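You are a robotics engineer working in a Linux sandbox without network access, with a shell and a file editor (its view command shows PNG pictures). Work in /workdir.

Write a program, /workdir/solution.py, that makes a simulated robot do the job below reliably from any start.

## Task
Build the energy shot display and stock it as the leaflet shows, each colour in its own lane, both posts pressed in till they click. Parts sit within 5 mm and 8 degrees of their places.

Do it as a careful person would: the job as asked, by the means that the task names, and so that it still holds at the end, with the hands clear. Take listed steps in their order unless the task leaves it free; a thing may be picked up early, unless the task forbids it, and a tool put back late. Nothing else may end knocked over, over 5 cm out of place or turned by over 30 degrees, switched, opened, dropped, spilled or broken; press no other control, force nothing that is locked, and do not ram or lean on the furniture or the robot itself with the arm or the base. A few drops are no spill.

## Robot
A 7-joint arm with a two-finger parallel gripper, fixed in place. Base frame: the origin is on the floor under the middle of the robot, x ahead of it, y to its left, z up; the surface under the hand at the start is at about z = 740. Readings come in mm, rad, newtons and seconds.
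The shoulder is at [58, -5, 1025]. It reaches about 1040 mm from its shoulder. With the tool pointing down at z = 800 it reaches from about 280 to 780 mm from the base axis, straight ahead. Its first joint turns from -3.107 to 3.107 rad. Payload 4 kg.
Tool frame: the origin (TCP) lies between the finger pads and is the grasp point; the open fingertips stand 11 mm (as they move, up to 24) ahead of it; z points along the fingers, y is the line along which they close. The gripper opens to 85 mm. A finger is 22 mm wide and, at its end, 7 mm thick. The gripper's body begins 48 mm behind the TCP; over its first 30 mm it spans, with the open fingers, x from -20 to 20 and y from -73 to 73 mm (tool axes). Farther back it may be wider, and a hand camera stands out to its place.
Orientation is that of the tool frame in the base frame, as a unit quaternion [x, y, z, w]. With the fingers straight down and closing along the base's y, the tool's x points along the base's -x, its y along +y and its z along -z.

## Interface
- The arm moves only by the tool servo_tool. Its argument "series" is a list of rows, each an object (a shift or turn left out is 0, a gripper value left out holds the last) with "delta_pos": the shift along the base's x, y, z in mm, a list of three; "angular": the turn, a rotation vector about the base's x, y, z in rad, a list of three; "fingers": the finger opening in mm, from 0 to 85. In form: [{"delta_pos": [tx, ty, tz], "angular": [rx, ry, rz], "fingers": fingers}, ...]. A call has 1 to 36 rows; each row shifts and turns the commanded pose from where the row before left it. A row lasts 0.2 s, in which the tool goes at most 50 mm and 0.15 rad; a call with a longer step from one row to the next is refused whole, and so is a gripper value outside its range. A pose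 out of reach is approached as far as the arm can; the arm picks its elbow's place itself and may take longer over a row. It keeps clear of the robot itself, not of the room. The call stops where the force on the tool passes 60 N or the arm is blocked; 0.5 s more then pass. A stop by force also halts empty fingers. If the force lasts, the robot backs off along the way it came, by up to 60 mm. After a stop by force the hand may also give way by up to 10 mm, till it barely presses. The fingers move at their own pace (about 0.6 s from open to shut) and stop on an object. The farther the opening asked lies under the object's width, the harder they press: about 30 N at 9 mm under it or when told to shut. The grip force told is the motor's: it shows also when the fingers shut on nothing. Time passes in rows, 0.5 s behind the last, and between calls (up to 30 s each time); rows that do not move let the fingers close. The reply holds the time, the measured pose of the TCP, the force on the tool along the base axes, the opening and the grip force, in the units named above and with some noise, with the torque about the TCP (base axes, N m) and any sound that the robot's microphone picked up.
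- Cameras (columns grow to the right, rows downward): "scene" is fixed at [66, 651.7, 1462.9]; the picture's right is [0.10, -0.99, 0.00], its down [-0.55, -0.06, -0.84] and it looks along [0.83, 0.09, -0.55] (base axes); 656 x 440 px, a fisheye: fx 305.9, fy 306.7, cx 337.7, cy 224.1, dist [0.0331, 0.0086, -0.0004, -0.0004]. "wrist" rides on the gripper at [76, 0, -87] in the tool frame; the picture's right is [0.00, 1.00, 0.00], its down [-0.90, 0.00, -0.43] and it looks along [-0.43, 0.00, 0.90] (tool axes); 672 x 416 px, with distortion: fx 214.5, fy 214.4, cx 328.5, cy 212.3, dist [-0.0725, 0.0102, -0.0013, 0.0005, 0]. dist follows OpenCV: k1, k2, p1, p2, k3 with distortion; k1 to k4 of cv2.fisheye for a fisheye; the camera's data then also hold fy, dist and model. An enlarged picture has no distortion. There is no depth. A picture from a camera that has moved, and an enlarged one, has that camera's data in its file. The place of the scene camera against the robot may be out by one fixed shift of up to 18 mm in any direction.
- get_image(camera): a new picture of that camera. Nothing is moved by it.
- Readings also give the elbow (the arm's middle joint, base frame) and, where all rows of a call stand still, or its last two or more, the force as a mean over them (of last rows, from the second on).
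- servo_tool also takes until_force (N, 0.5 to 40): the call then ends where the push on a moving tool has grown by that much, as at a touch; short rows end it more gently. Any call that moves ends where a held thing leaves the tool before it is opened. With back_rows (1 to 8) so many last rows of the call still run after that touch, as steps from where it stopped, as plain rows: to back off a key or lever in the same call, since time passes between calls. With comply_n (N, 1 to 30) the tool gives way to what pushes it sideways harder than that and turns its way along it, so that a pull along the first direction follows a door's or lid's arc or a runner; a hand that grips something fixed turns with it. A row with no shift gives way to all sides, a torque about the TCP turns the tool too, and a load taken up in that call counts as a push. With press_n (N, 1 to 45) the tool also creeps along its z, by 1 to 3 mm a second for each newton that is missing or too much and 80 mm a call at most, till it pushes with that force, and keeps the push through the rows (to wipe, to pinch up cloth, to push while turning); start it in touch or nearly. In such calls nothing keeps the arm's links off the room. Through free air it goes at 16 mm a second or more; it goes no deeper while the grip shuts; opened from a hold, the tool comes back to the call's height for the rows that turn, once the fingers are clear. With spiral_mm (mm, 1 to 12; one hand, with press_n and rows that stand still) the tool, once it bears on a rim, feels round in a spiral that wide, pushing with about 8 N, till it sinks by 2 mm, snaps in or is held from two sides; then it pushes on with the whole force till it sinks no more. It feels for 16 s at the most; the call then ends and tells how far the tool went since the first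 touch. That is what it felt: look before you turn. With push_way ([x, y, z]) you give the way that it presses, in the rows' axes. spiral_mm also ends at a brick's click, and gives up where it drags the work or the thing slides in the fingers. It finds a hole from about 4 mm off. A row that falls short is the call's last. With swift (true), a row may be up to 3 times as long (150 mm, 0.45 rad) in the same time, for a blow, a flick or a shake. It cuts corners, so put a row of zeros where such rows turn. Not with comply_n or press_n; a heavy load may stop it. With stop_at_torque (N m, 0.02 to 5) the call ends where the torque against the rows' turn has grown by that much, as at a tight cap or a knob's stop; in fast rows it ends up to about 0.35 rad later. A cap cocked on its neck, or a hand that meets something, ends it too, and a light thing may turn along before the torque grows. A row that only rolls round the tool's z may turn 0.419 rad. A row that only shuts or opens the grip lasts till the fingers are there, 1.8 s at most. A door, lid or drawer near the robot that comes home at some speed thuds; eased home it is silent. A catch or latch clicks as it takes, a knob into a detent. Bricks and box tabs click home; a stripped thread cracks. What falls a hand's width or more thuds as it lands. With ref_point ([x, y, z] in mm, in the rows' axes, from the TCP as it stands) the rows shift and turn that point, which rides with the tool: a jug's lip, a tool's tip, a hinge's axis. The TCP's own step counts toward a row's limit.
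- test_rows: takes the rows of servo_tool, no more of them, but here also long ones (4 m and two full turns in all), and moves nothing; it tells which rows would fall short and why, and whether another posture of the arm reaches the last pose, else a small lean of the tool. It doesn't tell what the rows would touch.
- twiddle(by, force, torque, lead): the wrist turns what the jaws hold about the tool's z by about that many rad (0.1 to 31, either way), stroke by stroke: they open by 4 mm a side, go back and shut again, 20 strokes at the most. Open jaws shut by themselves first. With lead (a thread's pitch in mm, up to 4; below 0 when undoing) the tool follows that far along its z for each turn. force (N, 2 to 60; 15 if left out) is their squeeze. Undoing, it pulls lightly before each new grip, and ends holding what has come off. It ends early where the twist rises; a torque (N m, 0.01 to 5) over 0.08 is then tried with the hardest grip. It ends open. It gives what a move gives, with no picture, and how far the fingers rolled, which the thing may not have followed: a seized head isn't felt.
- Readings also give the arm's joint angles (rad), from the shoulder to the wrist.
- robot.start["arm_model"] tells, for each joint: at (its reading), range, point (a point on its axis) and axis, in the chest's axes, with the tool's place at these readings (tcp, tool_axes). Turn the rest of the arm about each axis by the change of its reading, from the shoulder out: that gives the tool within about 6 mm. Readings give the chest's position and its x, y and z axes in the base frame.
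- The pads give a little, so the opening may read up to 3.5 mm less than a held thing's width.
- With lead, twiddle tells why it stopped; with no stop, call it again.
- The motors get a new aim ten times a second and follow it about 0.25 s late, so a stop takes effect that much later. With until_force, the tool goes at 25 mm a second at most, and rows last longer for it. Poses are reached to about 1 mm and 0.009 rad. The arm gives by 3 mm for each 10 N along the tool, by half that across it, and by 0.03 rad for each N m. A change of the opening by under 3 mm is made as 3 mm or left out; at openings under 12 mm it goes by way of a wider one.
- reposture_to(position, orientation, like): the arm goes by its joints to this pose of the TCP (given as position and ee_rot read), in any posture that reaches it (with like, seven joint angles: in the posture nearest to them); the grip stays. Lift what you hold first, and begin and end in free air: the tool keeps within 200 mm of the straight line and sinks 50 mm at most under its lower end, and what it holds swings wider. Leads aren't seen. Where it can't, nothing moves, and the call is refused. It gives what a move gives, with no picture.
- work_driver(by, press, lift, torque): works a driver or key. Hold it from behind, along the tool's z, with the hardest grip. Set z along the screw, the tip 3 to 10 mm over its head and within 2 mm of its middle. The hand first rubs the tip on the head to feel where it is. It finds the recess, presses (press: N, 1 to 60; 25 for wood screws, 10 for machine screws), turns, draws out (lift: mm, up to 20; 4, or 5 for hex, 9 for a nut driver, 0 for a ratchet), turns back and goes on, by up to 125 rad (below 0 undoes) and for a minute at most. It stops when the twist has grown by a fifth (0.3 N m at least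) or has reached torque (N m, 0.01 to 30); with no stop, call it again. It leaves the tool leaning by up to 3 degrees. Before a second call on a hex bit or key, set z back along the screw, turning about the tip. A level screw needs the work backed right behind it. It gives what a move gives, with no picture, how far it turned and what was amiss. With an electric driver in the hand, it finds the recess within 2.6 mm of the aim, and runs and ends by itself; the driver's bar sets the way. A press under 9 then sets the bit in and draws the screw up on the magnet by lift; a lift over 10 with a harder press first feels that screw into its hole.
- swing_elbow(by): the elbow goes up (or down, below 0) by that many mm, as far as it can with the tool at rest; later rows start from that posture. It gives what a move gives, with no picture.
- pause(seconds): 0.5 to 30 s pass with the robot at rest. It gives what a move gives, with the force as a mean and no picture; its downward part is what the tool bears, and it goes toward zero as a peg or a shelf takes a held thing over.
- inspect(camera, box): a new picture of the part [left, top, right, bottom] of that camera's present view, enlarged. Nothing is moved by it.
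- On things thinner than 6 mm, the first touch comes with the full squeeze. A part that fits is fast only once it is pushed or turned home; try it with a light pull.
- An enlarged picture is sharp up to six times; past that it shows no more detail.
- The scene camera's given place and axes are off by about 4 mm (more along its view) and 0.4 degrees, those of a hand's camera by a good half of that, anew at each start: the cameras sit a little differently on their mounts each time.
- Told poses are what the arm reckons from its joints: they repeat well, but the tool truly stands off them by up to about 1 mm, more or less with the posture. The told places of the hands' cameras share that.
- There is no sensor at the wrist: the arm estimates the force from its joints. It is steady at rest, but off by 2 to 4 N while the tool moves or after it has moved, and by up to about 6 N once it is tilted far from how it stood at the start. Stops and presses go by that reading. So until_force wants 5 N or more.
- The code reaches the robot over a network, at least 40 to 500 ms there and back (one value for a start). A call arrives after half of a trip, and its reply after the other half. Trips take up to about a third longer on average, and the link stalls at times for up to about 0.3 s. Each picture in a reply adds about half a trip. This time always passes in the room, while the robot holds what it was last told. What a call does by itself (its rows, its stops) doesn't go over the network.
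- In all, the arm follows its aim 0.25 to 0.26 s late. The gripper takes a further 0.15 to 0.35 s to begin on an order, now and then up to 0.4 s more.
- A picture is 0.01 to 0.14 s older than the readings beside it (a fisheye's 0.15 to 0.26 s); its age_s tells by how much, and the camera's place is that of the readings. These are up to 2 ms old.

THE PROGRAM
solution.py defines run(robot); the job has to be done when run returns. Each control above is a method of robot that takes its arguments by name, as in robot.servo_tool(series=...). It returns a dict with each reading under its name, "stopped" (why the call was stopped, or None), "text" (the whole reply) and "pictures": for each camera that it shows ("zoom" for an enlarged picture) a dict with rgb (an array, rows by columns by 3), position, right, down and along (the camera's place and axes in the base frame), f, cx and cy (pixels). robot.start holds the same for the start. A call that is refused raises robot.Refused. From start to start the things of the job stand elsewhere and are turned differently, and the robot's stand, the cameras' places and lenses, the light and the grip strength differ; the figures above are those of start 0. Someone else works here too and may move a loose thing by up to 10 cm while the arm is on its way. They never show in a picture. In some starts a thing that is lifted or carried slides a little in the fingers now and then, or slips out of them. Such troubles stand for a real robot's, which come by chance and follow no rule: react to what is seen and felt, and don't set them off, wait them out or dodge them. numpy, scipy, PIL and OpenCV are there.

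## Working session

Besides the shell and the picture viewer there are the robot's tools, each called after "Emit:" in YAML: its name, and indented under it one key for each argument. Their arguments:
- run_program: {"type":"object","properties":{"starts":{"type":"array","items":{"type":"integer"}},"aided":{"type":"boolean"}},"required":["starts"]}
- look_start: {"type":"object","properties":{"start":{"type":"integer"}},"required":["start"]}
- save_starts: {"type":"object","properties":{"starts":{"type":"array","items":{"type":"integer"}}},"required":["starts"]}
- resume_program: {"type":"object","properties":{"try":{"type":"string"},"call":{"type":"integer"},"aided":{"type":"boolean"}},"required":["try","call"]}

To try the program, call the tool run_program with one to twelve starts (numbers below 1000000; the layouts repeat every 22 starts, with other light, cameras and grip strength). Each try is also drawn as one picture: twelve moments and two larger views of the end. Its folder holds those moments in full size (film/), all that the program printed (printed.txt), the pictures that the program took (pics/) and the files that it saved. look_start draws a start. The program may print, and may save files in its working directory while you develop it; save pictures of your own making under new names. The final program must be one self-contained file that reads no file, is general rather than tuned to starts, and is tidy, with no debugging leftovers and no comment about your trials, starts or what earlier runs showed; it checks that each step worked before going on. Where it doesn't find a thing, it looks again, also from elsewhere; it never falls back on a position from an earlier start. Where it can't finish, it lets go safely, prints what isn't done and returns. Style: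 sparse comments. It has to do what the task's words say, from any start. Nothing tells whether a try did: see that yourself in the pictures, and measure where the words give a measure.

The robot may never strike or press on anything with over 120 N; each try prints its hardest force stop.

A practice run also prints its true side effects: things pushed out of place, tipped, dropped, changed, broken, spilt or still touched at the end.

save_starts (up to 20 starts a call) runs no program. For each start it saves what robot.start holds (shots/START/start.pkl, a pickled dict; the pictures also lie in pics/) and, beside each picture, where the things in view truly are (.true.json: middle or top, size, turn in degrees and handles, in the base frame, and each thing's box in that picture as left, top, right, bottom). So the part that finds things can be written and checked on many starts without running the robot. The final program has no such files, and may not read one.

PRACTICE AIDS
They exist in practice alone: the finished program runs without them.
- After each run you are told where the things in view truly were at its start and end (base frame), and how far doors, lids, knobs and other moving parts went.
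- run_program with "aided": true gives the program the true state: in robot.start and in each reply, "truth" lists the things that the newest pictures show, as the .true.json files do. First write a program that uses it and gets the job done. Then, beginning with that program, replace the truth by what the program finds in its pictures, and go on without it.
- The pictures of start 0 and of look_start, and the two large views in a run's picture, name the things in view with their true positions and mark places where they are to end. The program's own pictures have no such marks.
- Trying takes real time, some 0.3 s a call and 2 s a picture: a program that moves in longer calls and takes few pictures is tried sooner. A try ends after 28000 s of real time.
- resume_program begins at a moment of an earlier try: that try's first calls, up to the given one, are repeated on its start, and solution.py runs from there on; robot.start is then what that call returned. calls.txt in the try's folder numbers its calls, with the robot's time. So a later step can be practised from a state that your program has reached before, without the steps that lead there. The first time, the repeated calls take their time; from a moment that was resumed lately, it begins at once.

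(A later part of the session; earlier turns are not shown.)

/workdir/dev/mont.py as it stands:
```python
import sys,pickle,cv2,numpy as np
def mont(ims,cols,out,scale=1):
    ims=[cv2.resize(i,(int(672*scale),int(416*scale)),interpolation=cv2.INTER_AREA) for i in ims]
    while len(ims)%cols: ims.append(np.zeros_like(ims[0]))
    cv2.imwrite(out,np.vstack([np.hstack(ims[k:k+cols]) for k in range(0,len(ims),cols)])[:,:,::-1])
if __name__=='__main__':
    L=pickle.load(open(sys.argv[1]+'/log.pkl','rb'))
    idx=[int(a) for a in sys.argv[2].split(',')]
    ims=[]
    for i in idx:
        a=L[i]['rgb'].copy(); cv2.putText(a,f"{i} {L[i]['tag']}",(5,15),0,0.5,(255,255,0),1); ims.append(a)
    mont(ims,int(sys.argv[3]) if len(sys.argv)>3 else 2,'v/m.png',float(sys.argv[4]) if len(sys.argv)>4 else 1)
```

```bash
cd /workdir && cat dev/src/f_job.py dev/x_log.py dev/lib.py
```

```text
# ---------------------------------------------------------------- the job

SEAT_DEPTH = {"panel": 22, "divider": 22, "tag": 22, "bottle": 22, "post": 22, "header": 16}
IN_HAND = (3, 0.3, 3, 0.004, 0.06, 0.004)


class Job:
    def __init__(self, robot):
        self.arm = Arm(robot)
        self.bench = Bench(self.arm)

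    def steps(self):
        """Kind, colour and the mouth of its seat in the foot's frame, in the leaflet's order."""
        lanes = self.bench.lanes.items()
        return ([("panel", "yellow", flat(0, PANEL_ROW, FOOT_TOP))]
                + [("divider", "white", flat(x, DIVIDER_ROW, FOOT_TOP, np.pi / 2)) for x in DIVIDER_SLOTS]
                + [("bottle", colour, flat(x, y, FOOT_TOP)) for y in WELL_ROWS for colour, x in lanes]
                + [("tag", colour, flat(x, TAG_ROW, FOOT_TOP)) for colour, x in lanes]
                + [("post", "grey", flat(x, POST_ROW, FOOT_TOP)) for x in POST_HOLES]
                + [("header", "red", flat(0, POST_ROW, FOOT_TOP - SEAT_DEPTH["post"] + SHAPES["post"].size[2]))])

    def go(self, goal, held=None, gap=None):
        """Travels high enough for the hand and what it holds to clear everything on the way."""
        arm, bench = self.arm, self.bench
        body = hand_skin(round(max(arm.gap, gap or 0)))[::3]
        if held:
            body = np.vstack([body, apply(held.local, held.shape.skin)])
        hang = goal[2, 3] - apply(goal, body)[:, 2].min()
        for height in bench.table + hang + np.arange(130, 300, 20):
            route = arm.route(goal, height)
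            if all(bench.clearance(apply(pose, body), [held]) > 22 for pose in route if pose[2, 3] > height - 1):
                break
        arm.arrive(route, gap=gap)

    def take(self, part, seat):
        arm, bench = self.arm, self.bench
        plan = best_plan(bench, part, bench.foot.pose @ seat)
        if plan is None:
            raise Trouble("no grip reaches it")
        part.pose, grip = plan.start, plan.grip
        tool = part.pose @ grip.tool
        self.go(leaned_into_reach(raised(tool, part.corners[:, 2].max() + 45 - tool[2, 3])), gap=grip.opening)
        view, holder = arm.look(), part.holder
        if holder:
            holder.pose = Fit([view], holder, bench.things, on_table(4, 0.02), (6, 3, 1.5)).pose
        fit = Fit([view], part, bench.things, on_table(0.5, 0.01) if holder else on_table(4, 0.03), (6, 3, 1.5))
        if fit.support < 0.4:
            raise Trouble("it isn't where it was")
        part.pose = fit.pose
        tool = part.pose @ grip.tool
        arm.move(leaned_into_reach(raised(tool, part.corners[:, 2].max() + 32 - tool[2, 3])))
        arm.move(tool, speed=5, until_force=10)
        arm.grip(max(grip.width - 10, 0))
        if not -4.5 < arm.gap - grip.width < 2:
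            raise Trouble("the fingers didn't get it")
        part.hand_to(arm)
        shift = (part.local @ grip.tool)[:3, 3] * (1, 0, 1)
        part.local = frame(shift) @ inv(grip.tool)
        print("   held", shift.round(2))
        arm.move(raised(arm.aim, 30), speed=6, rest=0)
        arm.look(part.corners)
        return plan

    def put(self, part, plan, mouth):
        arm, bench, foot = self.arm, self.bench, self.bench.foot

        def tool(height, offset=np.eye(4)):
            return raised(foot.pose @ mouth, height) @ offset @ inv(part.local)

        def off():
            return (inv(foot.pose @ mouth) @ part.pose)[:3, 3].round(2)

        self.go(leaned_into_reach(tool(max(115 - mouth[2, 3], 30))), part)
        view = arm.look()
        if arm.gap < plan.grip.width - 4.2:
            print("   LOST")
            part.hand_to(foot)
            part.local = raised(mouth, -20)
            arm.grip(85)
            arm.look()
            return
        foot.pose = Fit([view], foot, bench.things, on_table(3, 0.02), (4, 2, 1)).pose
        hover = 30 if part.kind == "post" else 18
        arm.arrive([leaned_into_reach(tool(h)) for h in np.linspace(max(110 - mouth[2, 3], 25), hover, 12)], speed=20)
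        arm.look(part.corners)
        view = arm.look(np.vstack([part.corners, apply(foot.pose @ mouth, ring(40))]))
        foot.pose = Fit([view], foot, bench.things, on_table(1, 0.005), (2, 1, 0.6), pivot=mouth).pose
        fit = Fit([view], part, bench.things, (1, 0.3, 0, 0, 0.015, 0), (2, 1, 0.6), pivot=inv(part.local))
        before = off()
        part.pose = fit.pose
        print("   watch", off() - before, round(fit.support, 2))
        depth = SEAT_DEPTH[part.kind]
        path = [tool(10), tool(-depth - 6)]
        if part.kind in ("panel", "divider"):
            half = part.shape.size[0] / 2

            def tipped(side, height, shift):
                return tool(height, turned_about(flat(side * shift, 0), (side * half, 0, 0), (0, side * 4 / half, 0)))

            side = max((-1, 1), key=lambda side: reach_left(tipped(side, 0, 0)))
            path = [tipped(side, *stage) for stage in ((8, -2.5), (-3, -2.5), (-5, 1.5), (-10, 1.2))] + [tool(-12), path[1]]
        arm.move(path[0], speed=5)
        path = [p for a, b in zip(path, path[1:]) for p in straight(a, b)]
        for _ in range(4):
            before = arm.pose[2, 3]
            stopped = arm.follow([p for p in path if p[2, 3] < before - 0.5], speed=2, until_force=8)
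            print("   down", off(), bool(stopped))
            if not stopped or before - arm.pose[2, 3] < 0.7 or off()[2] < 2.5 - depth:
                break
        if off()[2] > -10:
            arm.look(part.corners)
            arm.servo([{}] * 10, press_n=8, spiral_mm=4)
            print("   spiral", off(), bool(arm.reply["stopped"]))
        if part.kind == "post":
            for force in (16, 26, 36, 45):
                arm.servo([{}] * 6, press_n=force)
                print("   press", force, off(), arm.reply.get("heard"))
                if arm.reply.get("heard"):
                    break
        part.hand_to(foot)
        part.local = raised(mouth, -depth)
        arm.grip(plan.grip.release)
        arm.move(leaned_into_reach(raised(arm.aim, part.corners[:, 2].max() + 40 - arm.aim[2, 3])), speed=15)
        fit = Fit([arm.look(part.corners)], part, bench.things, (1, 1, 5, 0.02, 0.02, 0.01), (5, 3, 1.5, 0.8))
        print("   seen", fit.change[:3].round(2), round(fit.support, 2))

    def work(self):
        bench = self.bench
        bench.survey()
        for kind, colour, mouth in self.steps():
            part = min((t for t in bench.things if (t.kind, t.colour) == (kind, colour) and t.holder is not bench.foot),
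                       key=lambda t: radius_of(t.middle))
            print("##", part, mouth[:2, 3])
            try:
                plan = self.take(part, raised(mouth, -SEAT_DEPTH[kind]))
                self.put(part, plan, raised(inv(bench.foot.pose) @ plan.goal, SEAT_DEPTH[kind]))
            except Trouble as trouble:
                print("   TROUBLE", trouble)
                if part.holder is self.arm:
                    raise
                part.hand_to(bench.foot)


def run(robot):
    try:
        Job(robot).work()
    except Trouble as trouble:
        print("not done:", trouble)


import pickle as _pk, traceback as _tb, time as _tm
np.set_printoptions(precision=2, suppress=True, linewidth=200)
_LOG = []


class _Rec:
    def __init__(self, robot):
        self._r, self.start, self.Refused = robot, robot.start, robot.Refused
        self._keep('start', {}, robot.start)

    def _keep(self, name, kw, r):
        q = dict(r)
        q['pictures'] = {k: dict(p, rgb=None) for k, p in r.get('pictures', {}).items()}
        _LOG.append((name, kw, q))
        if name not in ('start', 'get_image', 'inspect'):
            extra = {k: v for k, v in r.items() if k not in ('stopped', 'text', 'clock', 'position', 'ee_rot', 'force', 'moment', 'finger_gap', 'finger_force', 'joint angles', 'elbow', 'chest position', 'chest axes', 'pictures', 'truth', 'mean force', 'stops so far') and not k.lstrip().startswith(("joints allow", "stopped in"))}
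            print('      c%d %.0fs' % (len(_LOG) - 1, r['clock']), name[:5], len(kw.get('series', ())), {k: v for k, v in kw.items() if k != 'series'} or '', r.get('position'), 'F', r.get('force'), 'g', r.get('finger_gap'), r.get('finger_force'), (r['stopped'] or '').split(';')[0].replace('the force on the tool changed by as much as was asked', 'FORCE'), extra or '')

    def __getattr__(self, name):
        def call(**kw):
            r = getattr(self._r, name)(**kw)
            self._keep(name, kw, r)
            return r
        return call


_fit_init, _run, _FITS = Fit.__init__, run, []


def _fit(self, views, thing, *a, **k):
    _fit_init(self, views, thing, *a, **k)
    if len(views) <= 3:
        _FITS.append(self if _KEEP else None)
        print('      f%d c%d' % (len(_FITS) - 1, len(_LOG) - 1), thing, 'n', self.count, 'sup %.2f' % self.support, self.change[:3], np.degrees(self.change[3:]), 'sd', self.spread[:3])


Fit.__init__, _KEEP = _fit, False


def run(robot):
    try:
        _run(_Rec(robot))
    except Exception:
        _tb.print_exc()
        print(_tb.format_exc())
    if not _KEEP:
        _pk.dump(_LOG, open('log.pkl', 'wb'))
        print('cpu', round(_tm.process_time()), 'clock', _LOG[-1][2].get('clock'))
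        print(' ' * 2500 + '.')
import glob,pickle,json,os,sys,time
_src=''.join(open(f).read() for f in sorted(glob.glob('/workdir/dev/src/*.py')))
open('/tmp/sol_cat.py','w').write(_src)
exec(compile(_src,'/tmp/sol_cat.py','exec'))
np.set_printoptions(precision=2,suppress=True,linewidth=170)
from mont import mont
def truth(s):
    T={}
    for c in ('scene','wrist'):
        for t in json.load(open(f'/workdir/shots/{s}/pics/000_{c}.true.json'))['things']: T[(t['name'],tuple(t['centre']))]=t
    return list(T.values())
def overlay(fit,k=0,im=None,gain=0.7):
  for e,local in fit.found:
    if e.view is not fit.found[k][0].view: continue
    if im is None: im=np.uint8(255*(e.view.rgb/255)**gain*(0.75+0.25*e.view.free[...,None]))
    px=e.view.project(apply(fit.pose@local,e.points)); m=e.misses(fit.pose@local)
    for p,mi,t,sc in zip(px,m,e.trust,e.scale):
        c=(0,0,255) if t<0.25 else (0,255,0) if abs(mi)<max(0.8,0.3*sc) else (255,0,0)
        u,v=int(round(p[0])),int(round(p[1]))
        if 0<=u<im.shape[1] and 0<=v<im.shape[0]: im[max(v-1,0):v+1,max(u-1,0):u+1]=c
  return im
def survey(s):
    d=pickle.load(open(glob.glob(f'/workdir/runs/0[01][09]_start{s}/survey.pkl')[0],'rb'))
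    m=Mount(d['mount'])
    return m,[View(p,m,85) for p in d['wide']],[View(p,m,g) for p,g in d['cal']],d['truth']
def csurvey(s):
    m,W,C,T=survey(s); m.error,P=pickle.load(open('/workdir/dev/cal.pkl','rb'))[s]
    foot=Thing('foot','black',P); m.cast=colour_cast(C[1:],foot)
    return foot,W,C,T
def tpose(t): return flat(*t['centre'][:2],t['foot_top_z'][0],np.radians(t['yaw']))
def tri(views,pix,x0=(500,300,800)):
    from scipy.optimize import least_squares
    r=least_squares(lambda p:np.concatenate([v.project(p)-q for v,q in zip(views,pix)]),x0); return r.x,np.abs(r.fun).max()
def onplane(view,pix,P):
    from scipy.optimize import least_squares
    r=least_squares(lambda p:view.project(apply(P,(p[0],p[1],0)))-pix,(0,0)); return r.x
def bench_of(s):
    class A: pass
    a=A(); a.mount=Mount(pickle.load(open('/workdir/dev/mount.pkl','rb')))
    b=Bench(a); b.things=[Thing(*x) for x in pickle.load(open('/workdir/dev/things.pkl','rb'))[s]]
    b.foot=b.things[0]; b.table=b.foot.pose[2,3]; b.lanes=dict(zip(FLAVOURS,LANES))
    for t in b.things:
        if t.kind in('panel','divider','tag'): t.hand_to([x for x in b.things if x.kind=='rack'][0])
        if t.kind=='post': t.hand_to([x for x in b.things if x.kind=='stand'][0])
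    return b
```

```bash
cd /workdir && cat dev/replay.py dev/t_stock.py dev/t_plan.py dev/brief.sh dev/raw.sh dev/t_events.py dev/t_slide.py; ls runs | tr '\n' ' '
```

```text
"""python3 replay.py RUN [fits to draw, e.g. 12,13 or 12+13] [cols] [scale]; caches fits in /tmp"""
import sys,os,glob,pickle,io,contextlib,cv2,numpy as np,types
from mont import mont
def rundir(r): return glob.glob('/workdir/runs/'+r.replace(':','_start'))[0]
def load(r):
    d=rundir(r); L=pickle.load(open(d+'/log.pkl','rb'))
    files=sorted(glob.glob(d+'/pics/*.png'),key=lambda f:(int(os.path.basename(f).split('_')[0]),f)); i=0
    for n,kw,q in L:
        for k in sorted(q['pictures']):
            while k not in os.path.basename(files[i]): i+=1
            q['pictures'][k]['file']=files[i]; i+=1
    return L
def withrgb(q): return dict(q,pictures={k:dict(p,rgb=cv2.imread(p['file'])[:,:,::-1].copy()) for k,p in q['pictures'].items()})
class Done(BaseException): pass
class Robot:
    class Refused(Exception): pass
    def __init__(s,L): s.L=L; s.i=0; s.start=withrgb(L[0][2])
    def __getattr__(s,name):
        def call(**kw):
            s.i+=1
            if s.i>=len(s.L) or s.L[s.i][0]!=name: raise Done('diverged at %d %s'%(s.i,name))
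            return withrgb(s.L[s.i][2])
        return call
def cases(r):
    """every small Fit of the run as plain data"""
    f=rundir(r)+'/cases.pkl'
    if os.path.exists(f): return pickle.load(open(f,'rb'))
    G={'__name__':'sol'}; exec(compile(open(rundir(r)+'/solution.py').read(),'sol','exec'),G); out=[]
    vi=G['View'].__init__
    def vinit(self,picture,*a,**k): vi(self,picture,*a,**k); self.pic={k:v for k,v in picture.items() if k!='rgb'}
    G['View'].__init__=vinit
    def fit(self,views,thing,others,*a,**k):
        c=dict(views=[(v.pic,v.gap) for v in views],mount=(views[0].mount.told,views[0].mount.error,views[0].mount.cast),thing=(thing.kind,thing.colour,thing.pose),others=[(t.kind,t.colour,t.pose) for t in others if t is not thing],a=a,k=k,held=type(thing.holder).__name__=='Arm',call=R.i)
        G['_fit_init'](self,views,thing,others,*a,**k); c['pose']=self.pose; c['support']=self.support
        if len(views)<=3: out.append(c)
    G['Fit'].__init__=fit; R=Robot(load(r))
    with contextlib.redirect_stdout(io.StringIO()):
        try: G['_run'](R)
        except (Done,Exception) as e: sys.stderr.write(repr(e)+'\n')
    pickle.dump(out,open(f,'wb')); return out
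def unpack(c):
    import lib
    m=lib.Mount(c['mount'][0]); m.error,m.cast=c['mount'][1:]
    V=[lib.View(dict(p,rgb=cv2.imread(p['file'])[:,:,::-1].copy()),m,g) for p,g in c['views']]
    return V,lib.Thing(*c['thing']),[lib.Thing(*t) for t in c['others']]
if __name__=='__main__':
    import lib
    a=sys.argv; ims=[]
    for grp in a[2].split(','):
        im=None
        if grp[0]=="c":
            L=load(a[1]); j=int(grp[1:])
            while not L[j][2]["pictures"]: j+=1
            grp="c%d"%j
            q=load(a[1])[int(grp[1:])][2]; im=np.uint8(255*(list(withrgb(q)['pictures'].values())[0]['rgb']/255)**0.75)
        else:
          for i in grp.split('+'):
            c=cases(a[1])[int(i)]; f=lib.Fit(*unpack(c),*c['a'],**c['k']); im=lib.overlay(f,0,im)
            print(i,c['thing'][:2],f.count,round(f.support,2),f.change[:3],np.degrees(f.change[3:]))
        cv2.putText(im,grp,(5,15),0,0.5,(255,255,0),1); ims.append(im)
    mont(ims,int(a[3]) if len(a)>3 else 2,'/workdir/v/m.png',float(a[4]) if len(a)>4 else 1)
import os; os.environ['OMP_NUM_THREADS']=os.environ['OPENBLAS_NUM_THREADS']='1'
from lib import *
import io,contextlib,multiprocessing as mp
cv2.setNumThreads(1)
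def one(s):
    foot,W,C,T=csurvey(s); t=time.time()
    b=Bench(None)
    d=pickle.load(open(f'/workdir/shots/{s-22}/start.pkl','rb'))
    TT=frame(d['position'],Rotation.from_quat(d['ee_rot']).as_rotvec())
    q=b.spot_foot(View(d['pictures']['wrist'],Mount(inv(TT)@told_pose(d['pictures']['wrist'])),85),500); e=norm(b.foot.pose[:3,3]-foot.pose[:3,3]); t1=time.time()-t
    b.foot=foot; b.table=foot.pose[2,3]; o=io.StringIO()
    with contextlib.redirect_stdout(o):
        try: b.take_stock(W)
        except Trouble as x: print(x)
    print(s,round(q,2),round(e),''.join(c[0] for c in b.lanes),len(b.things),' '.join(o.getvalue().replace('np.float64','').replace('(','').replace(')','').replace(',','').replace('0.','.').split()),round(time.time()-t),flush=True)
    return s,[(t.kind,t.colour,t.pose) for t in b.things]
pickle.dump(dict(mp.Pool(2).map(one,range(22,42),1)),open('things.pkl','wb'))
from lib import *
pickle.dump(survey(22)[0].told,open('mount.pkl','wb'))
for s in range(22,42):
    b=bench_of(s); t=time.time()
    seats=[('panel','yellow',flat(0,PANEL_ROW,8))]+[('divider','white',flat(x,DIVIDER_ROW,8,np.pi/2)) for x in DIVIDER_SLOTS]
    seats+=[('bottle',c,flat(x,y,8)) for y in (-4,42,-50) for c,x in b.lanes.items()]+[('tag',c,flat(x,TAG_ROW,8)) for c,x in b.lanes.items()]
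    seats+=[('post','grey',flat(x,POST_ROW,8)) for x in POST_HOLES]+[('header','red',flat(0,POST_ROW,144))]
    line=''
    for k,c,l in seats:
        parts=sorted([p for p in b.things if p.kind==k and p.colour==c and p.holder is not b.foot],key=lambda p:radius_of(p.middle))
        for p in parts:
            plan=best_plan(b,p,b.foot.pose@l)
            if plan: break
        line+=' %s'%k[0]+('%.1f%s'%(plan.cost,'' if abs(plan.grip.tool[2,2])>0.999 else '/%d'%round(10*np.arcsin(plan.grip.tool[2,0]))) if plan else 'XXX')
        p.holder=b.foot; p.local=l
    print(s,round(radius_of(b.foot.middle)),line,round(time.time()-t))
#!/bin/sh
# one line per step
for d in "$@"; do echo "=== $d"; grep -v '^      [cf][0-9]' /workdir/runs/$d/printed.txt | tr -s ' ' | awk '/^##/{printf "\n"} {printf "%s;", $0} END{print ""}' | sed 's/\[ /[/g; s/ \]/]/g' | cut -c1-${W:-330}; done
#!/bin/sh
# raw.sh RUNDIR first last : log lines of these calls
awk -v a=$2 -v b=$3 '{if(match($0,/ c[0-9]+ /)) c=substr($0,RSTART+2,RLENGTH-3)+0} c>=a&&c<=b' /workdir/runs/$1/printed.txt | sed 's/{"joints[^}]*}//; s/"joints allow[^]]*]//; s/the commanded.*//' | tr -s ' ' | cut -c1-${W:-190}
"""aided runs: things that move without the hand, and things that shift in the hand"""
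import sys,glob,pickle,numpy as np
from scipy.spatial.transform import Rotation as R
np.set_printoptions(precision=1,suppress=True,linewidth=200)
for d in sorted(glob.glob('/workdir/runs/'+sys.argv[1]+'*')):
    L=pickle.load(open(d+'/log.pkl','rb')); print(d.split('/')[-1]); known=[]; inhand=None
    for i,(n,kw,q) in enumerate(L):
        if 'ee_rot' in q: P=np.array(q['position']); M=R.from_quat(q['ee_rot']).as_matrix(); F=q['finger_force']
        if q.get('heard') and 'press_n' not in kw: print('  heard',i,q['heard'])
        if F<5: inhand=None
        if not q['pictures']: continue
        T=q.get('truth',[])
        held=None
        if F>5 and T:
            t=min(T,key=lambda t:np.linalg.norm(t['centre']-P))
            if np.linalg.norm(t['centre']-P)<52:
                held=t; loc=M.T@(t['centre']-P)
                if inhand is None: inhand=loc
                elif np.abs(loc-inhand).max()>1.8 or t['tilt']>1: print('  slide',i,t['name'],loc-inhand,t['tilt']); inhand=loc
        for t in T:
            c=np.array(t['centre'])
            old=[k for k in known if k[0]==t['name']]
            dmin=min([np.linalg.norm(k[1]-c) for k in old]+[999])
            if dmin>2.5:
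                known.append((t['name'],c))
                if i>22 and t is not held and np.linalg.norm((c-P)[:2])>0 and not (np.linalg.norm((c-P)[:2])<70 and 30<dmin<43 and c[2]<P[2]) and 'purple shot' not in t['name'] and 'post' not in t['name']: print('  moved',i,t['name'],c,round(dmin),t['tilt'])
import lib,replay,collections
from lib import *
res=collections.defaultdict(list)
for r in ('013:6','013:8','013:9','013:14','013:19','013:7'):
  for i,c in enumerate(replay.cases(r)):
    if c['held'] and c['thing'][0] in('bottle','post','tag') and (c['thing'][0]!='bottle' or i%2):
        V,th,O=replay.unpack(c); piv=c['k']['pivot']
        F=[Fit(V,th,O,(0.7,0.3,0.7,0,0.01,0),(2,1,0.6),raised(th.pose,-s),piv) for s in range(-21,22,3)]
        res[th.kind].append([f.support for f in F]); print(r,i,th.kind[:3],' '.join('%2d'%min(99,100*f.support) for f in F),F[7].change[:3])
002_start1 003_start0 004_start0 005_start11 006_start0 007_start1 008_start3 008_start6 009_start22 009_start23 009_start24 009_start25 009_start26 009_start27 009_start28 009_start29 009_start30 009_start31 010_start32 010_start33 010_start34 010_start35 010_start36 010_start37 010_start38 010_start39 010_start40 010_start41 011_start0 011_start11 012_start0 012_start1 012_start2 012_start3 012_start4 012_start5 013_start10 013_start13 013_start14 013_start15 013_start17 013_start19 013_start6 013_start7 013_start8 013_start9 
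```

View /workdir/start0/pics/000_scene.png

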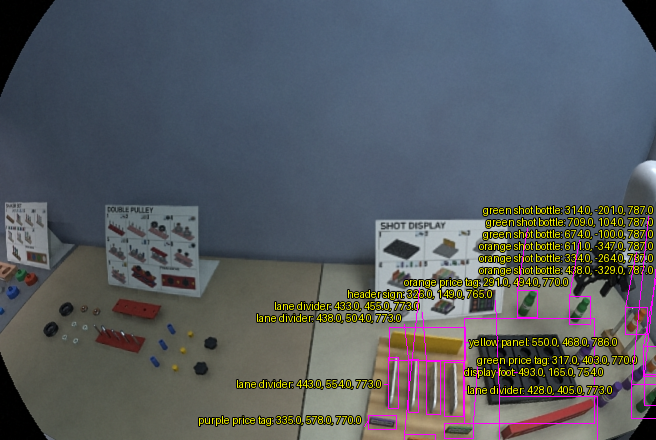

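```bash
cd /workdir/dev && (timeout 560 python3 t_stock.py > /tmp/stock.txt 2>&1 &) ; ls /workdir/runs/013_start9 /workdir/runs/013_start9/film; head -c 3000 /workdir/runs/013_start9/calls.txt
```

```text
/workdir/runs/013_start9:
calls.txt
cases.pkl
film
film.png
log.pkl
pics
printed.txt
solution.py

/workdir/runs/013_start9/film:
00_0s.png
01_32s.png
02_88s.png
03_132s.png
04_164s.png
05_206s.png
06_262s.png
07_327s.png
08_409s.png
09_534s.png
10_668s.png
11_793s.png
1 0.2 s get_image
2 11.7 s servo_tool
3 12.7 s servo_tool
4 12.9 s get_image
5 20.1 s servo_tool
6 20.4 s inspect
7 20.7 s inspect
8 25.8 s servo_tool
9 26.0 s inspect
10 26.4 s inspect
11 31.5 s servo_tool
12 31.7 s inspect
13 32.1 s inspect
14 37.9 s servo_tool
15 38.2 s get_image
16 41.0 s servo_tool
17 41.3 s get_image
18 45.5 s servo_tool
19 45.8 s get_image
20 51.5 s servo_tool
21 51.7 s get_image
22 56.0 s servo_tool
23 56.3 s get_image
24 88.1 s servo_tool
25 88.3 s get_image
26 90.5 s servo_tool
27 93.5 s servo_tool
28 95.2 s servo_tool
29 97.0 s servo_tool
30 97.2 s inspect
31 105.0 s servo_tool
32 105.2 s get_image
33 107.8 s servo_tool
34 108.0 s inspect
35 108.4 s inspect
36 110.2 s servo_tool
37 115.5 s servo_tool
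38 117.3 s servo_tool
39 119.7 s servo_tool
40 119.9 s inspect
41 125.1 s servo_tool
42 125.3 s get_image
43 127.4 s servo_tool
44 130.1 s servo_tool
45 131.9 s servo_tool
46 133.6 s servo_tool
47 133.9 s inspect
48 137.0 s servo_tool
49 137.2 s get_image
50 139.9 s servo_tool
51 140.1 s inspect
52 140.5 s inspect
53 142.2 s servo_tool
54 147.6 s servo_tool
55 149.3 s servo_tool
56 151.6 s servo_tool
57 151.9 s inspect
58 155.4 s servo_tool
59 155.7 s get_image
60 157.9 s servo_tool
61 160.6 s servo_tool
62 162.6 s servo_tool
63 164.3 s servo_tool
64 164.6 s inspect
65 168.3 s servo_tool
66 168.5 s get_image
67 171.1 s servo_tool
68 171.3 s inspect
69 171.6 s inspect
70 173.4 s servo_tool
71 178.8 s servo_tool
72 180.5 s servo_tool
73 182.9 s servo_tool
74 183.1 s inspect
75 187.3 s servo_tool
76 187.5 s get_image
77 189.6 s servo_tool
78 192.3 s servo_tool
79 194.2 s servo_tool
80 196.0 s servo_tool
81 196.2 s inspect
82 200.6 s servo_tool
83 200.8 s get_image
84 203.4 s servo_tool
85 203.7 s inspect
86 204.0 s inspect
87 205.8 s servo_tool
88 211.3 s servo_tool
89 213.1 s servo_tool
90 215.4 s servo_tool
91 215.7 s inspect
92 220.6 s servo_tool
93 220.8 s get_image
94 222.9 s servo_tool
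95 225.7 s servo_tool
96 227.4 s servo_tool
97 229.1 s servo_tool
98 229.4 s inspect
99 234.4 s servo_tool
100 234.6 s get_image
101 237.2 s servo_tool
102 237.4 s inspect
103 237.8 s inspect
104 239.5 s servo_tool
105 244.6 s servo_tool
106 246.2 s servo_tool
107 248.5 s servo_tool
108 248.8 s inspect
109 253.9 s servo_tool
110 254.1 s get_image
111 256.1 s servo_tool
112 259.6 s servo_tool
113 261.9 s servo_tool
114 263.6 s servo_tool
115 263.9 s inspect
116 271.0 s servo_tool
117 271.2 s get_image
118 273.8 s servo_tool
119 274.0 s inspect
120 274.4 s inspect
121 276.1 s servo_tool
122 280.8 s servo_tool
123 282.3 s servo_tool
124 284.8 s servo_tool
125 285.1 s inspect
126 290.3 s servo_tool
127 290.6 s get_image
128 292.5 s servo_tool
129 296.2 s servo_tool
130 298.5 s servo_tool
131 300.2 s servo_tool
132 300.5 s inspect
133 306.0 s servo_tool
134 306.2 s get_image
135 308.8 s servo_tool
136 309.0 s inspect
137 309.4 s inspect
138 311.2 s servo_tool
139 315.7 s servo_tool
140 317.3 s servo_tool
141 319.8 s servo_tool
142 320.1 s insp
```

View /workdir/runs/013_start9/film.png

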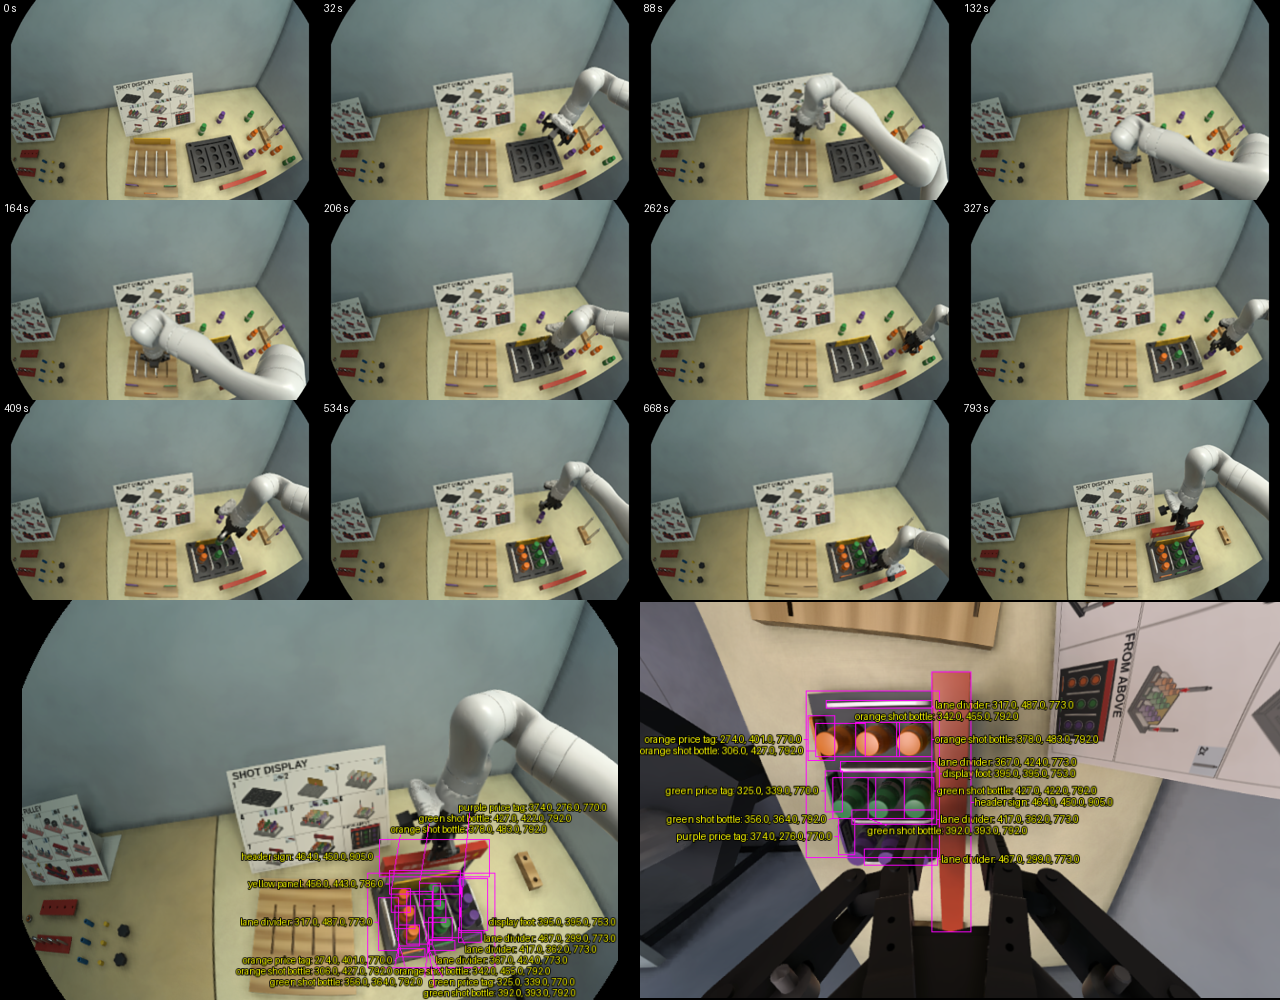

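```bash
cd /workdir && W=200 dev/raw.sh 013_start9 24 60; W=260 dev/brief.sh 013_start9 013_start8 013_start17
```

```text
 c24 88s servo 18 [313.8, 695.5, 870.4] F [2.0, 0.1, -0.1] g 23.5 0.0 
 f18 c25 wood rack n 1810 sup 0.91 [0.59 0.45 0. ] [ 0. 0. -0.06] sd [0.07 0.09 0. ]
 f19 c25 yellow panel n 498 sup 0.95 [-0.02 -0.04 0. ] [0. 0. 0.04] sd [0.47 0.18 0. ]
 c26 90s servo 5 [314.3, 694.8, 857.6] F [3.5, -0.2, 0.0] g 23.5 0.0 
 c27 94s servo 11 {'until_force': 10} [313.9, 695.0, 815.6] F [-0.1, -1.4, -0.1] g 23.5 0.1 
 c28 95s servo 3 [313.9, 695.1, 815.9] F [0.2, -1.5, 0.9] g 4.8 41.0 
 held [ 0.22 -0. 0.17]
 c29 97s servo 5 [313.5, 694.6, 845.6] F [0.5, -2.4, -1.0] g 4.8 41.0 
 c31 105s servo 34 [437.6, 464.5, 925.5] F [0.5, 1.1, -1.5] g 4.8 41.4 
 f20 c32 black foot n 1353 sup 0.97 [-0.1 -0.2 0. ] [ 0. 0. -0.03] sd [0.14 0.16 0. ]
 c33 108s servo 8 [436.7, 464.7, 857.2] F [2.2, -1.3, 0.8] g 4.8 41.6 
 f21 c35 black foot n 915 sup 0.92 [-0.03 -0.04 0. ] [0. 0. 0.02] sd [0.13 0.09 0. ]
 f22 c35 yellow panel n 215 sup 0.95 [-0.54 0.08 0. ] [ 0. -0.43 0. ] sd [0.58 0.06 0. ]
 watch [-1.06 -0.07 0.37] 0.95
 c36 110s servo 4 [437.4, 465.0, 852.0] F [2.3, -0.3, -2.1] g 4.8 41.2 
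 c37 116s servo 25 {'until_force': 8} [437.6, 465.2, 817.4] F [2.1, 1.3, 0.7] g 4.8 41.0 stopped in row 23: FORCE 
 down [ -0.68 -0.36 -21.18] True
 c38 117s servo 3 [437.5, 465.1, 817.3] F [2.9, 1.6, -0.1] g 16.0 0.1 
 c39 120s servo 8 [437.2, 465.0, 866.4] F [1.1, 0.0, -1.1] g 16.0 0.2 
 f23 c40 yellow panel n 485 sup 0.96 [-0.01 -0.55 0.69] [ 0.23 0.05 -0.06] sd [0.94 0.47 1.09]
 seen [-0.01 -0.55 0.69] 0.96
## white divider [-120. -4.]
 c41 125s servo 20 [240.8, 594.3, 844.9] F [2.4, -0.6, -1.6] g 23.9 0.0 
 f24 c42 wood rack n 1260 sup 0.92 [-0.38 -0.27 0. ] [0. 0. 0.06] sd [0.1 0.09 0. ]
 f25 c42 white divider n 322 sup 1.00 [-0.07 0.11 0. ] [0. 0. 0.13] sd [0.37 0.15 0. ]
 c43 127s servo 5 [240.2, 594.9, 831.7] F [1.5, -1.4, 0.1] g 23.9 0.1 
 c44 130s servo 10 {'until_force': 10} [239.7, 594.9, 793.1] F [1.6, -0.6, 1.9] g 23.9 0.0 
 c45 132s servo 3 [239.8, 594.9, 793.3] F [1.2, -0.6, 2.5] g 4.8 41.3 
 held [ 0.45 0. -0.37]
 c46 134s servo 5 [240.6, 595.1, 823.8] F [2.9, -1.0, -1.2] g 4.8 40.6 
 c48 137s servo 11 [315.8, 485.2, 903.3] F [2.5, 0.0, -0.7] g 4.8 40.5 
 f26 c49 black foot n 1243 sup 0.97 [-0.14 0.74 0. ] [0. 0. 0.01] sd [0.15 0.15 0. ]
 c50 140s servo 8 [316.0, 486.0, 834.0] F [0.9, 0.6, 0.0] g 4.8 40.5 
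 f27 c52 black foot n 480 sup 0.85 [-0.71 -0.43 0. ] [0. 0. 0.02] sd [0.14 0.07 0. ]
 f28 c52 white divider n 179 sup 0.95 [-0.7 0.01 0. ] [ 0. -0.04 0. ] sd [0.46 0.05 0. ]
 watch [-0.73 -0.01 0. ] 0.95
 c53 142s servo 4 [315.6, 485.1, 828.9] F [0.6, -0.6, -0.5] g 4.8 40.6 
 c54 148s servo 25 {'until_force': 8} [316.3, 485.8, 794.6] F [1.4, -3.2, 0.5] g 4.8 41.4 stopped in row 23: FORCE 
 down [ 0.12 0.65 -21.7 ] True
 c55 149s servo 3 [316.3, 485.8, 794.5] F [1.6, -2.8, -0.4] g 16.0 0.1 
 c56 152s servo 8 [316.5, 485.8, 840.1] F [0.2, -0.5, -2.8] g 16.0 0.0 
 f29 c57 white divider n 184 sup 0.99 [-0.18 0.1 -0.31] [-0.26 -0.23 0.08] sd [0.78 0.39 0.93]
 seen [-0.18 0.1 -0.31] 0.99
## white divider [-40. -4.]
 c58 155s servo 12 [214.3, 637.8, 844.5] F [1.1, -2.0, 0.4] g 23.9 0.0 
 f30 c59 wood rack n 1148 sup 0.91 [-0.08 -0.08 0. ] [ 0. 0. -0.05] sd [0.1 0.11 0. ]
 f31 c59 white divider n 322 sup 1.00 [-0.18 0.14 0. ] [0. 0. 0.08] sd [0.39 0.16 0. ]
 c60 158s servo 5 [213.2, 637.8, 831.4] F [3.9, -1.6, -0.3] g 23.9 0.2 
=== 013_start9
 rack [(np.float64(0.86), 0.89)]; header [(np.float64(1.01), 0.9)]; bottle [(np.float64(0.92), 0.87), (np.float64(0.87), 0.79), (np.float64(0.86), 0.81)]; bottle [(np.float64(0.88), 0.88), (np.float64(0.87), 0.87), (np.float64(0.85), 0.86)]; bottle [(np.float6
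## yellow panel [0. 77.5]; held [0.22 -0. 0.17]; watch [-1.06 -0.07 0.37] 0.95; down [-0.68 -0.36 -21.18] True; seen [-0.01 -0.55 0.69] 0.96;
## white divider [-120. -4.]; held [0.45 0. -0.37]; watch [-0.73 -0.01 0.] 0.95; down [0.12 0.65 -21.7] True; seen [-0.18 0.1 -0.31] 0.99;
## white divider [-40. -4.]; held [0.18 -0. -0.57]; watch [-0.2 -0.03 0.] 0.91; down [0.04 -0.19 -21.9] True; seen [-0.21 -0.42 -0.35] 0.99;
## white divider [40. -4.]; held [0.09 -0. 0.73]; watch [-0.51 -0.02 0.] 0.96; down [0.08 0.07 -23.4] True; seen [0.28 0.05 -0.08] 1.0;
## white divider [120. -4.]; held [0.33 0. -0.41]; watch [-0.09 -0.02 -0.02] 0.93; down [0.21 0.03 -22.02] True; seen [0.12 -0.4 0.09] 0.97;
## orange bottle [-80. -4.]; held [0.7 -0. 0.03]; watch [-2.14 0. 0.] 0.81; down [-0.32 -0.17 -21.92] True; seen [-0.09 -0.93 1.5] 0.84;
## green bottle [0. -4.]; held [0.19 -0. -0.17]; watch [-0.83 0.19 0.] 0.71; down [0.02 0.18 -21.9] True; seen [0.29 -0.41 1.2] 0.8;
## purple bottle [80. -4.]; held [-0.43 0. 0.63]; watch [-0.44 0.17 0.] 0.74; down [0.33 0.07 -22.] True; seen [0.74 -0.32 0.81] 0.84;
## orange bottle [-80. 42.]; held [-0.58 0. -0.18]; watch [-0.65 0.06 0.] 0.83; down [0.06 -0.02 -21.9] True; seen [0.04 -0.41 0.33] 0.79;
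## green bottle [0. 42.]; held [-0.34 -0. -0.61]; watch [-0.75 0.08 0.] 0.58; down [1.07 0.61 -21.81] True; seen [1.95 -0.19 0.63] 0.71;
## purple bottle [80. 42.]; held [0.06 0. -0.37]; watch [-0.72 0.14 0.] 0.59; down [0.12 -0.41 -22.1] True; seen [0.63 -1. 0.81] 0.75;
## orange bottle [-80. -50.]; held [0.56 0. 0.62]; watch [-0.71 -0.02 0.] 0.77; down [0.8 -0.11 -22.1] True; seen [1.14 -0.9 1.15] 0.82;
## green bottle [0. -50.]; held [0.42 0. 0.22]; watch [-0.86 0.08 -0.13] 0.7; down [0.48 -0.3 -21.83] True; seen [1.65 -0.71 0.09] 0.87;
## purple bottle [80. -50.]; held [-0.37 0. 0.16]; watch [-0.58 0.01 -0.1] 0.74; down [0.33 0.16 -21.89] True; seen [1.73 -0.26 -0.37] 0.83;
## orange tag [-80. -90.]; held [-0.07 -0. 0.83]; watch [0.04 -1.24 0.01] 0.95; down [0.41 -0.02 -21.91] True; seen [0.28 -0.85 -0.39] 1.0;
## green tag [0. -90.]; held [0.61 -0. 0.53]; watch [0.04 -1.7 0.] 0.91; down [0.11 -0.13 -21.92] True; seen [-0.27 -1.2 0.09] 1.0;
## purple tag [80. -90.]; held [0.28 -0. 0.43]; watch [0.07 -1.24 0.01] 0.86; down [0.12 0.11 -21.91] True; seen [-0.02 -1.28 -0.17] 1.0;
## grey post [-118. 88.]; held [-0.25 0. -0.87]; watch [-1.08 0.1 0.01] 0.72; down [0.74 0.22 -20.7] True; press 16 [2.86 0.25 -20.9] None; press 26 [4.71 -0.56 -21.3] None; press 36 [4.61 -0.08 -24.25] snap; seen [-0.96 -0.2 1.44] 0.95;
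## grey post [118. 88.]; held [-0.11 0. -0.47]; watch [-1.3 0.15 0.] 0.69; down [0.44 0.23 -20.8] True; press 16 [1.25 1.05 -20.9] None; press 26 [4.01 0.81 -23.4] None; press 36 [3.91 0.89 -24.59] snap; seen [0.95 -0. -1.01] 0.97;
## red header [0. 88.]; held [-0.06 0. -0.27]; watch [-0.22 0.04 0.04] 0.97; down [-0.19 -0.45 -16.99] True; seen [-0.1 -0.22 -1.43] 0.99;cpu 58 clock None; .;
=== 013_start8
 rack [(np.float64(0.8), 0.88)]; header [(np.float64(1.03), 0.93)]; bottle [(np.float64(0.94), 0.89), (np.float64(0.87), 0.78), (np.float64(0.8), 0.8)]; bottle [(np.float64(0.86), 0.73), (np.float64(0.81), 0.77), (np.float64(0.77), 0.74)]; bottle [(np.float64(
## yellow panel [0. 77.5]; held [0.28 0. 0.21]; watch [-1.44 0.34 0.85] 0.76; down [-0.74 -0.43 -21.49] True; seen [-0.02 -0.2 0.51] 0.96;
## white divider [-120. -4.]; held [0.15 -0. 0.34]; watch [-0.57 0.24 0.] 0.95; down [-0.22 0.02 -21.79] True; seen [-0.2 0.09 -0.56] 0.98;
## white divider [-40. -4.]; held [0.53 -0. 0.44]; watch [0.56 0.67 0.] 0.93; down [2.79 -0.2 11.26] True; down [2.09 0.02 10.06] True; down [3.58 0.01 7.06] True; down [5.16 0.04 6.28] True; spiral [4.36 0.81 2.93] False; seen [0.15 -0.74 0.09] 0.9;
## white divider [40. -4.]; held [-0.29 -0. -0.19]; watch [-0.16 0.25 -0.05] 0.93; down [-0.3 0.1 -19.75] True; seen [0.26 0.23 -0.12] 0.99;
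## white divider [120. -4.]; held [-0.02 -0. -0.28]; watch [-1.03 0.13 -0.26] 0.91; down [-0.4 0.05 -21.94] True; seen [0.18 0.03 0.3] 0.97;
## orange bottle [-80. -4.]; held [-0.15 -0. 0.74]; watch [-1.46 -0.13 0.] 0.84; down [-0.66 -0.7 -22.1] True; seen [-0.14 -0.59 0.67] 0.79;
## green bottle [0. -4.]; held [-0.25 -0. 0.74]; watch [-0.89 -0.34 0.] 0.74; down [0.28 0.01 -22.1] True; seen [0.45 -0.31 0.46] 0.78;
## purple bottle [80. -4.]; held [-0.64 -0. 0.54]; watch [-1.49 -0.36 0.] 0.7; down [0.31 0.04 -21.7] True; seen [0.57 0.91 0.69] 0.87;
## orange bottle [-80. 42.]; held [0.1 -0. 1.04]; watch [-0.77 -0.25 0.] 0.77; down [0.62 -0.35 -21.7] True; seen [0.38 0.5 -0.27] 0.67;
## green bottle [0. 42.]; held [0.44 0. 0.89]; watch [-0.92 -0.15 -0.09] 0.59; down [-0.14 -0.26 -22.09] True; seen [2.03 0.26 0.38] 0.75;
## purple bottle [80. 42.]; held [-0.14 -0. 0.84]; watch [-1.75 -0.2 0.] 0.69; down [0.14 -0.11 -22.31] True; seen [1.12 -0.37 -0.4] 0.78;
## orange bottle [-80. -50.]; held [-0.09 -0. 0.66]; watch [-0.96 -0.41 -0.42] 0.72; down [0.23 -0.21 -22.61] True; seen [1.86 0.03 0.37] 0.84;
## green bottle [0. -50.]; held [-0.31 -0. 0.79]; TROUBLE stopped in row 5: the held thing left the tool; the commanded pose is now the measured one;not done: stopped in row 5: the held thing left the tool; the commanded pose is now the measured one;cpu 54 clo
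=== 013_start17
 rack [(np.float64(0.88), 0.89)]; header [(np.float64(1.06), 0.93)]; bottle [(np.float64(0.87), 0.82), (np.float64(0.83), 0.84), (np.float64(0.8), 0.77)]; bottle [(np.float64(0.92), 0.87), (np.float64(0.84), 0.86), (np.float64(0.81), 0.86)]; bottle [(np.float6
## yellow panel [0. 77.5]; held [0.05 0. 0.04]; watch [-0.78 0.09 -0.28] 0.91; down [0.08 0.15 -3.97] True; down [-2.94 0.33 -6.1] True; down [-0.87 -0.18 -21.07] True; seen [0.16 0.05 1.53] 1.0;
## white divider [-120. -4.]; held [0.39 -0. 0.5]; watch [-0.7 0.08 0.] 0.92; down [-0.08 0.03 -21.8] True; seen [-0.12 -0.23 -0.5] 1.0;
## white divider [-40. -4.]; held [0.39 -0. 0.1]; watch [0.08 0.17 0.] 0.92; down [-0.76 0.09 -16.5] True; down [-0.2 0.01 -16.4] True; seen [-0.26 0.05 0.52] 1.0;
## white divider [40. -4.]; held [0.56 -0. 1.1]; watch [-0.94 0.1 0.] 0.94; down [-0.05 0.01 -22.3] True; seen [0.06 0.05 0.02] 0.99;
## white divider [120. -4.]; held [0. -0. 0.4]; watch [-0.79 0.25 -0.45] 0.91; down [-0.56 -0. -22.45] True; seen [0.01 -0.11 -0.61] 1.0;
## orange bottle [-80. -4.]; held [0.21 -0. 0.4]; watch [-0.99 -0.16 -0.01] 0.55; down [-0.66 0.05 -21.8] True; seen [0.38 0.58 1.13] 0.8;
## green bottle [0. -4.]; held [-0.02 -0. -0.1]; watch [-1.05 0.02 0.] 0.47; down [-0.07 -0.41 -21.6] True; seen [0.58 0.01 1.3] 0.8;
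## purple bottle [80. -4.]; held [0.21 -0. 0.22]; watch [-0.9 -0.15 -0.06] 0.53; down [0.45 -1.02 -21.76] True; seen [1.3 -0.35 0.74] 0.82;
## orange bottle [-80. 42.]; held [-0.2 0. 0.2]; watch [-1.04 -0.05 0.] 0.53; down [-0.05 -0.35 -21.91] True; seen [0.92 0.31 0.74] 0.77;
## green bottle [0. 42.]; held [0.14 0. 0.24]; TROUBLE stopped in row 10: the held thing left the tool; the commanded pose is now the measured one;not done: stopped in row 10: the held thing left the tool; the commanded pose is now the measured one;cpu 44 cloc
```

```bash
cd /workdir/dev
sleep 200; cat /tmp/stock.txt | cut -c1-260
```

```text
23 0.97 4 ogp 24 rack [.79 .7] header [1.04 .87] bottle [.89 .77 .88 .88 .69 .76] bottle [.88 .91 .88 .82 .85 .69] bottle [.84 .88 .84 .83 .84 .86] stand [.81 .76] 36
22 0.96 2 ogp 24 rack [.86 .87] header [1.07 .88] bottle [.87 .88 .77 .85 .72 .74] bottle [.89 .91 .88 .91 .67 .88] bottle [.82 .68 .82 .73 .65 .66] stand [.96 .85] 36
25 0.98 2 ogp 24 rack [.64 .77] header [.86 .72] bottle [.8 .85 .77 .83 .74 .78] bottle [.91 .92 .9 .85 .85 .85] bottle [.72 .66 .71 .7 .63 .61] stand [.64 .73] 34
24 1.0 2 ogp 24 rack [.72 .72] header [.97 .73] bottle [.83 .77 .79 .74 .78 .76] bottle [.83 .76 .77 .66 .73 .62] bottle [.8 .76 .76 .71 .72 .72] stand [.64 .72] 35
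26 1.0 2 ogp 24 rack [.85 .87] header [1.05 .91] bottle [.91 .91 .85 .82 .81 .82] bottle [.88 .89 .88 .93 .77 .69] bottle [.91 .87 .8 .74 .51 .51] stand [.92 .83] 33
27 0.99 1 ogp 24 rack [.81 .84] header [1.08 .92] bottle [.88 .9 .85 .79 .75 .77] bottle [.86 .81 .86 .91 .79 .78] bottle [.91 .89 .89 .93 .72 .79] stand [.94 .8] 34
28 0.92 6 ogp 24 rack [.82 .81] header [.87 .8] bottle [.96 .92 .91 .89 .84 .83] bottle [.96 .95 .92 .94 .89 .91] bottle [.83 .84 .74 .72 .69 .74] stand [.95 .84] 34
29 0.99 4 ogp 24 rack [.87 .88] header [1.0 .9] bottle [.84 .84 .79 .77 .67 .62] bottle [.94 .95 .88 .93 .86 .85] bottle [.92 .84 .91 .88 .86 .9] stand [.96 .87] 36
30 1.0 5 ogp 24 rack [.84 .85] header [.97 .77] bottle [.92 .83 .91 .87 .86 .93] bottle [.91 .95 .87 .74 .85 .84] bottle [.78 .76 .72 .72 .7 .74] stand [.92 .86] 38
31 0.97 6 ogp 24 rack [.84 .89] header [.98 .79] bottle [.89 .85 .88 .79 .81 .71] bottle [.93 .94 .91 .89 .88 .91] bottle [.86 .91 .81 .76 .8 .85] stand [.94 .88] 37
32 1.0 5 ogp 24 rack [.82 .85] header [.8 .69] bottle [.92 .93 .9 .88 .86 .84] bottle [.88 .8 .86 .83 .86 .85] bottle [.83 .73 .78 .8 .67 .67] stand [.9 .8] 36
33 1.0 2 ogp 24 rack [.85 .84] header [1.08 .92] bottle [.92 .87 .91 .91 .91 .94] bottle [.93 .88 .89 .92 .88 .88] bottle [.84 .81 .84 .88 .56 .71] stand [.93 .84] 36
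34 1.0 6 ogp 24 rack [.86 .86] header [.96 .8] bottle [.91 .9 .87 .87 .86 .83] bottle [.9 .87 .88 .89 .85 .8] bottle [.87 .91 .8 .83 .79 .78] stand [.93 .82] 36
35 0.99 7 ogp 24 rack [.87 .9] header [1.04 .9] bottle [.93 .93 .89 .9 .85 .82] bottle [.96 .9 .9 .95 .83 .7] bottle [.88 .82 .82 .84 .78 .8] stand [.9 .84] 37
36 1.0 4 ogp 24 rack [.83 .89] header [.95 .8] bottle [.9 .93 .9 .86 .79 .79] bottle [.92 .83 .9 .93 .88 .91] bottle [.9 .8 .75 .67 .75 .73] stand [.89 .84] 37
37 0.99 1 ogp 24 rack [.85 .8] header [1.09 .9] bottle [.93 .95 .91 .86 .78 .74] bottle [.9 .87 .87 .93 .83 .83] bottle [.87 .92 .86 .85 .83 .89] stand [.96 .83] 37
38 0.97 3 ogp 24 rack [.86 .9] header [1.09 .97] bottle [.89 .92 .86 .88 .79 .81] bottle [.89 .95 .85 .85 .83 .79] bottle [.89 .86 .88 .85 .87 .86] stand [.94 .88] 35
39 0.96 6 ogp 24 rack [.87 .87] header [1.03 .92] bottle [.88 .91 .83 .81 .83 .74] bottle [.97 .89 .91 .94 .86 .92] bottle [.78 .72 .69 .71 .69 .69] stand [.95 .87] 36
40 0.99 5 ogp 24 rack [.77 .7] header [1.01 .8] bottle [.85 .85 .81 .76 .72 .7] bottle [.92 .94 .89 .84 .85 .84] bottle [.83 .85 .81 .85 .8 .78] stand [.78 .68] 35
41 0.96 3 ogp 24 rack [.86 .87] header [.95 .77] bottle [.87 .89 .86 .92 .83 .81] bottle [.93 .94 .84 .87 .81 .74] bottle [.9 .94 .84 .76 .83 .85] stand [.88 .84] 35
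```

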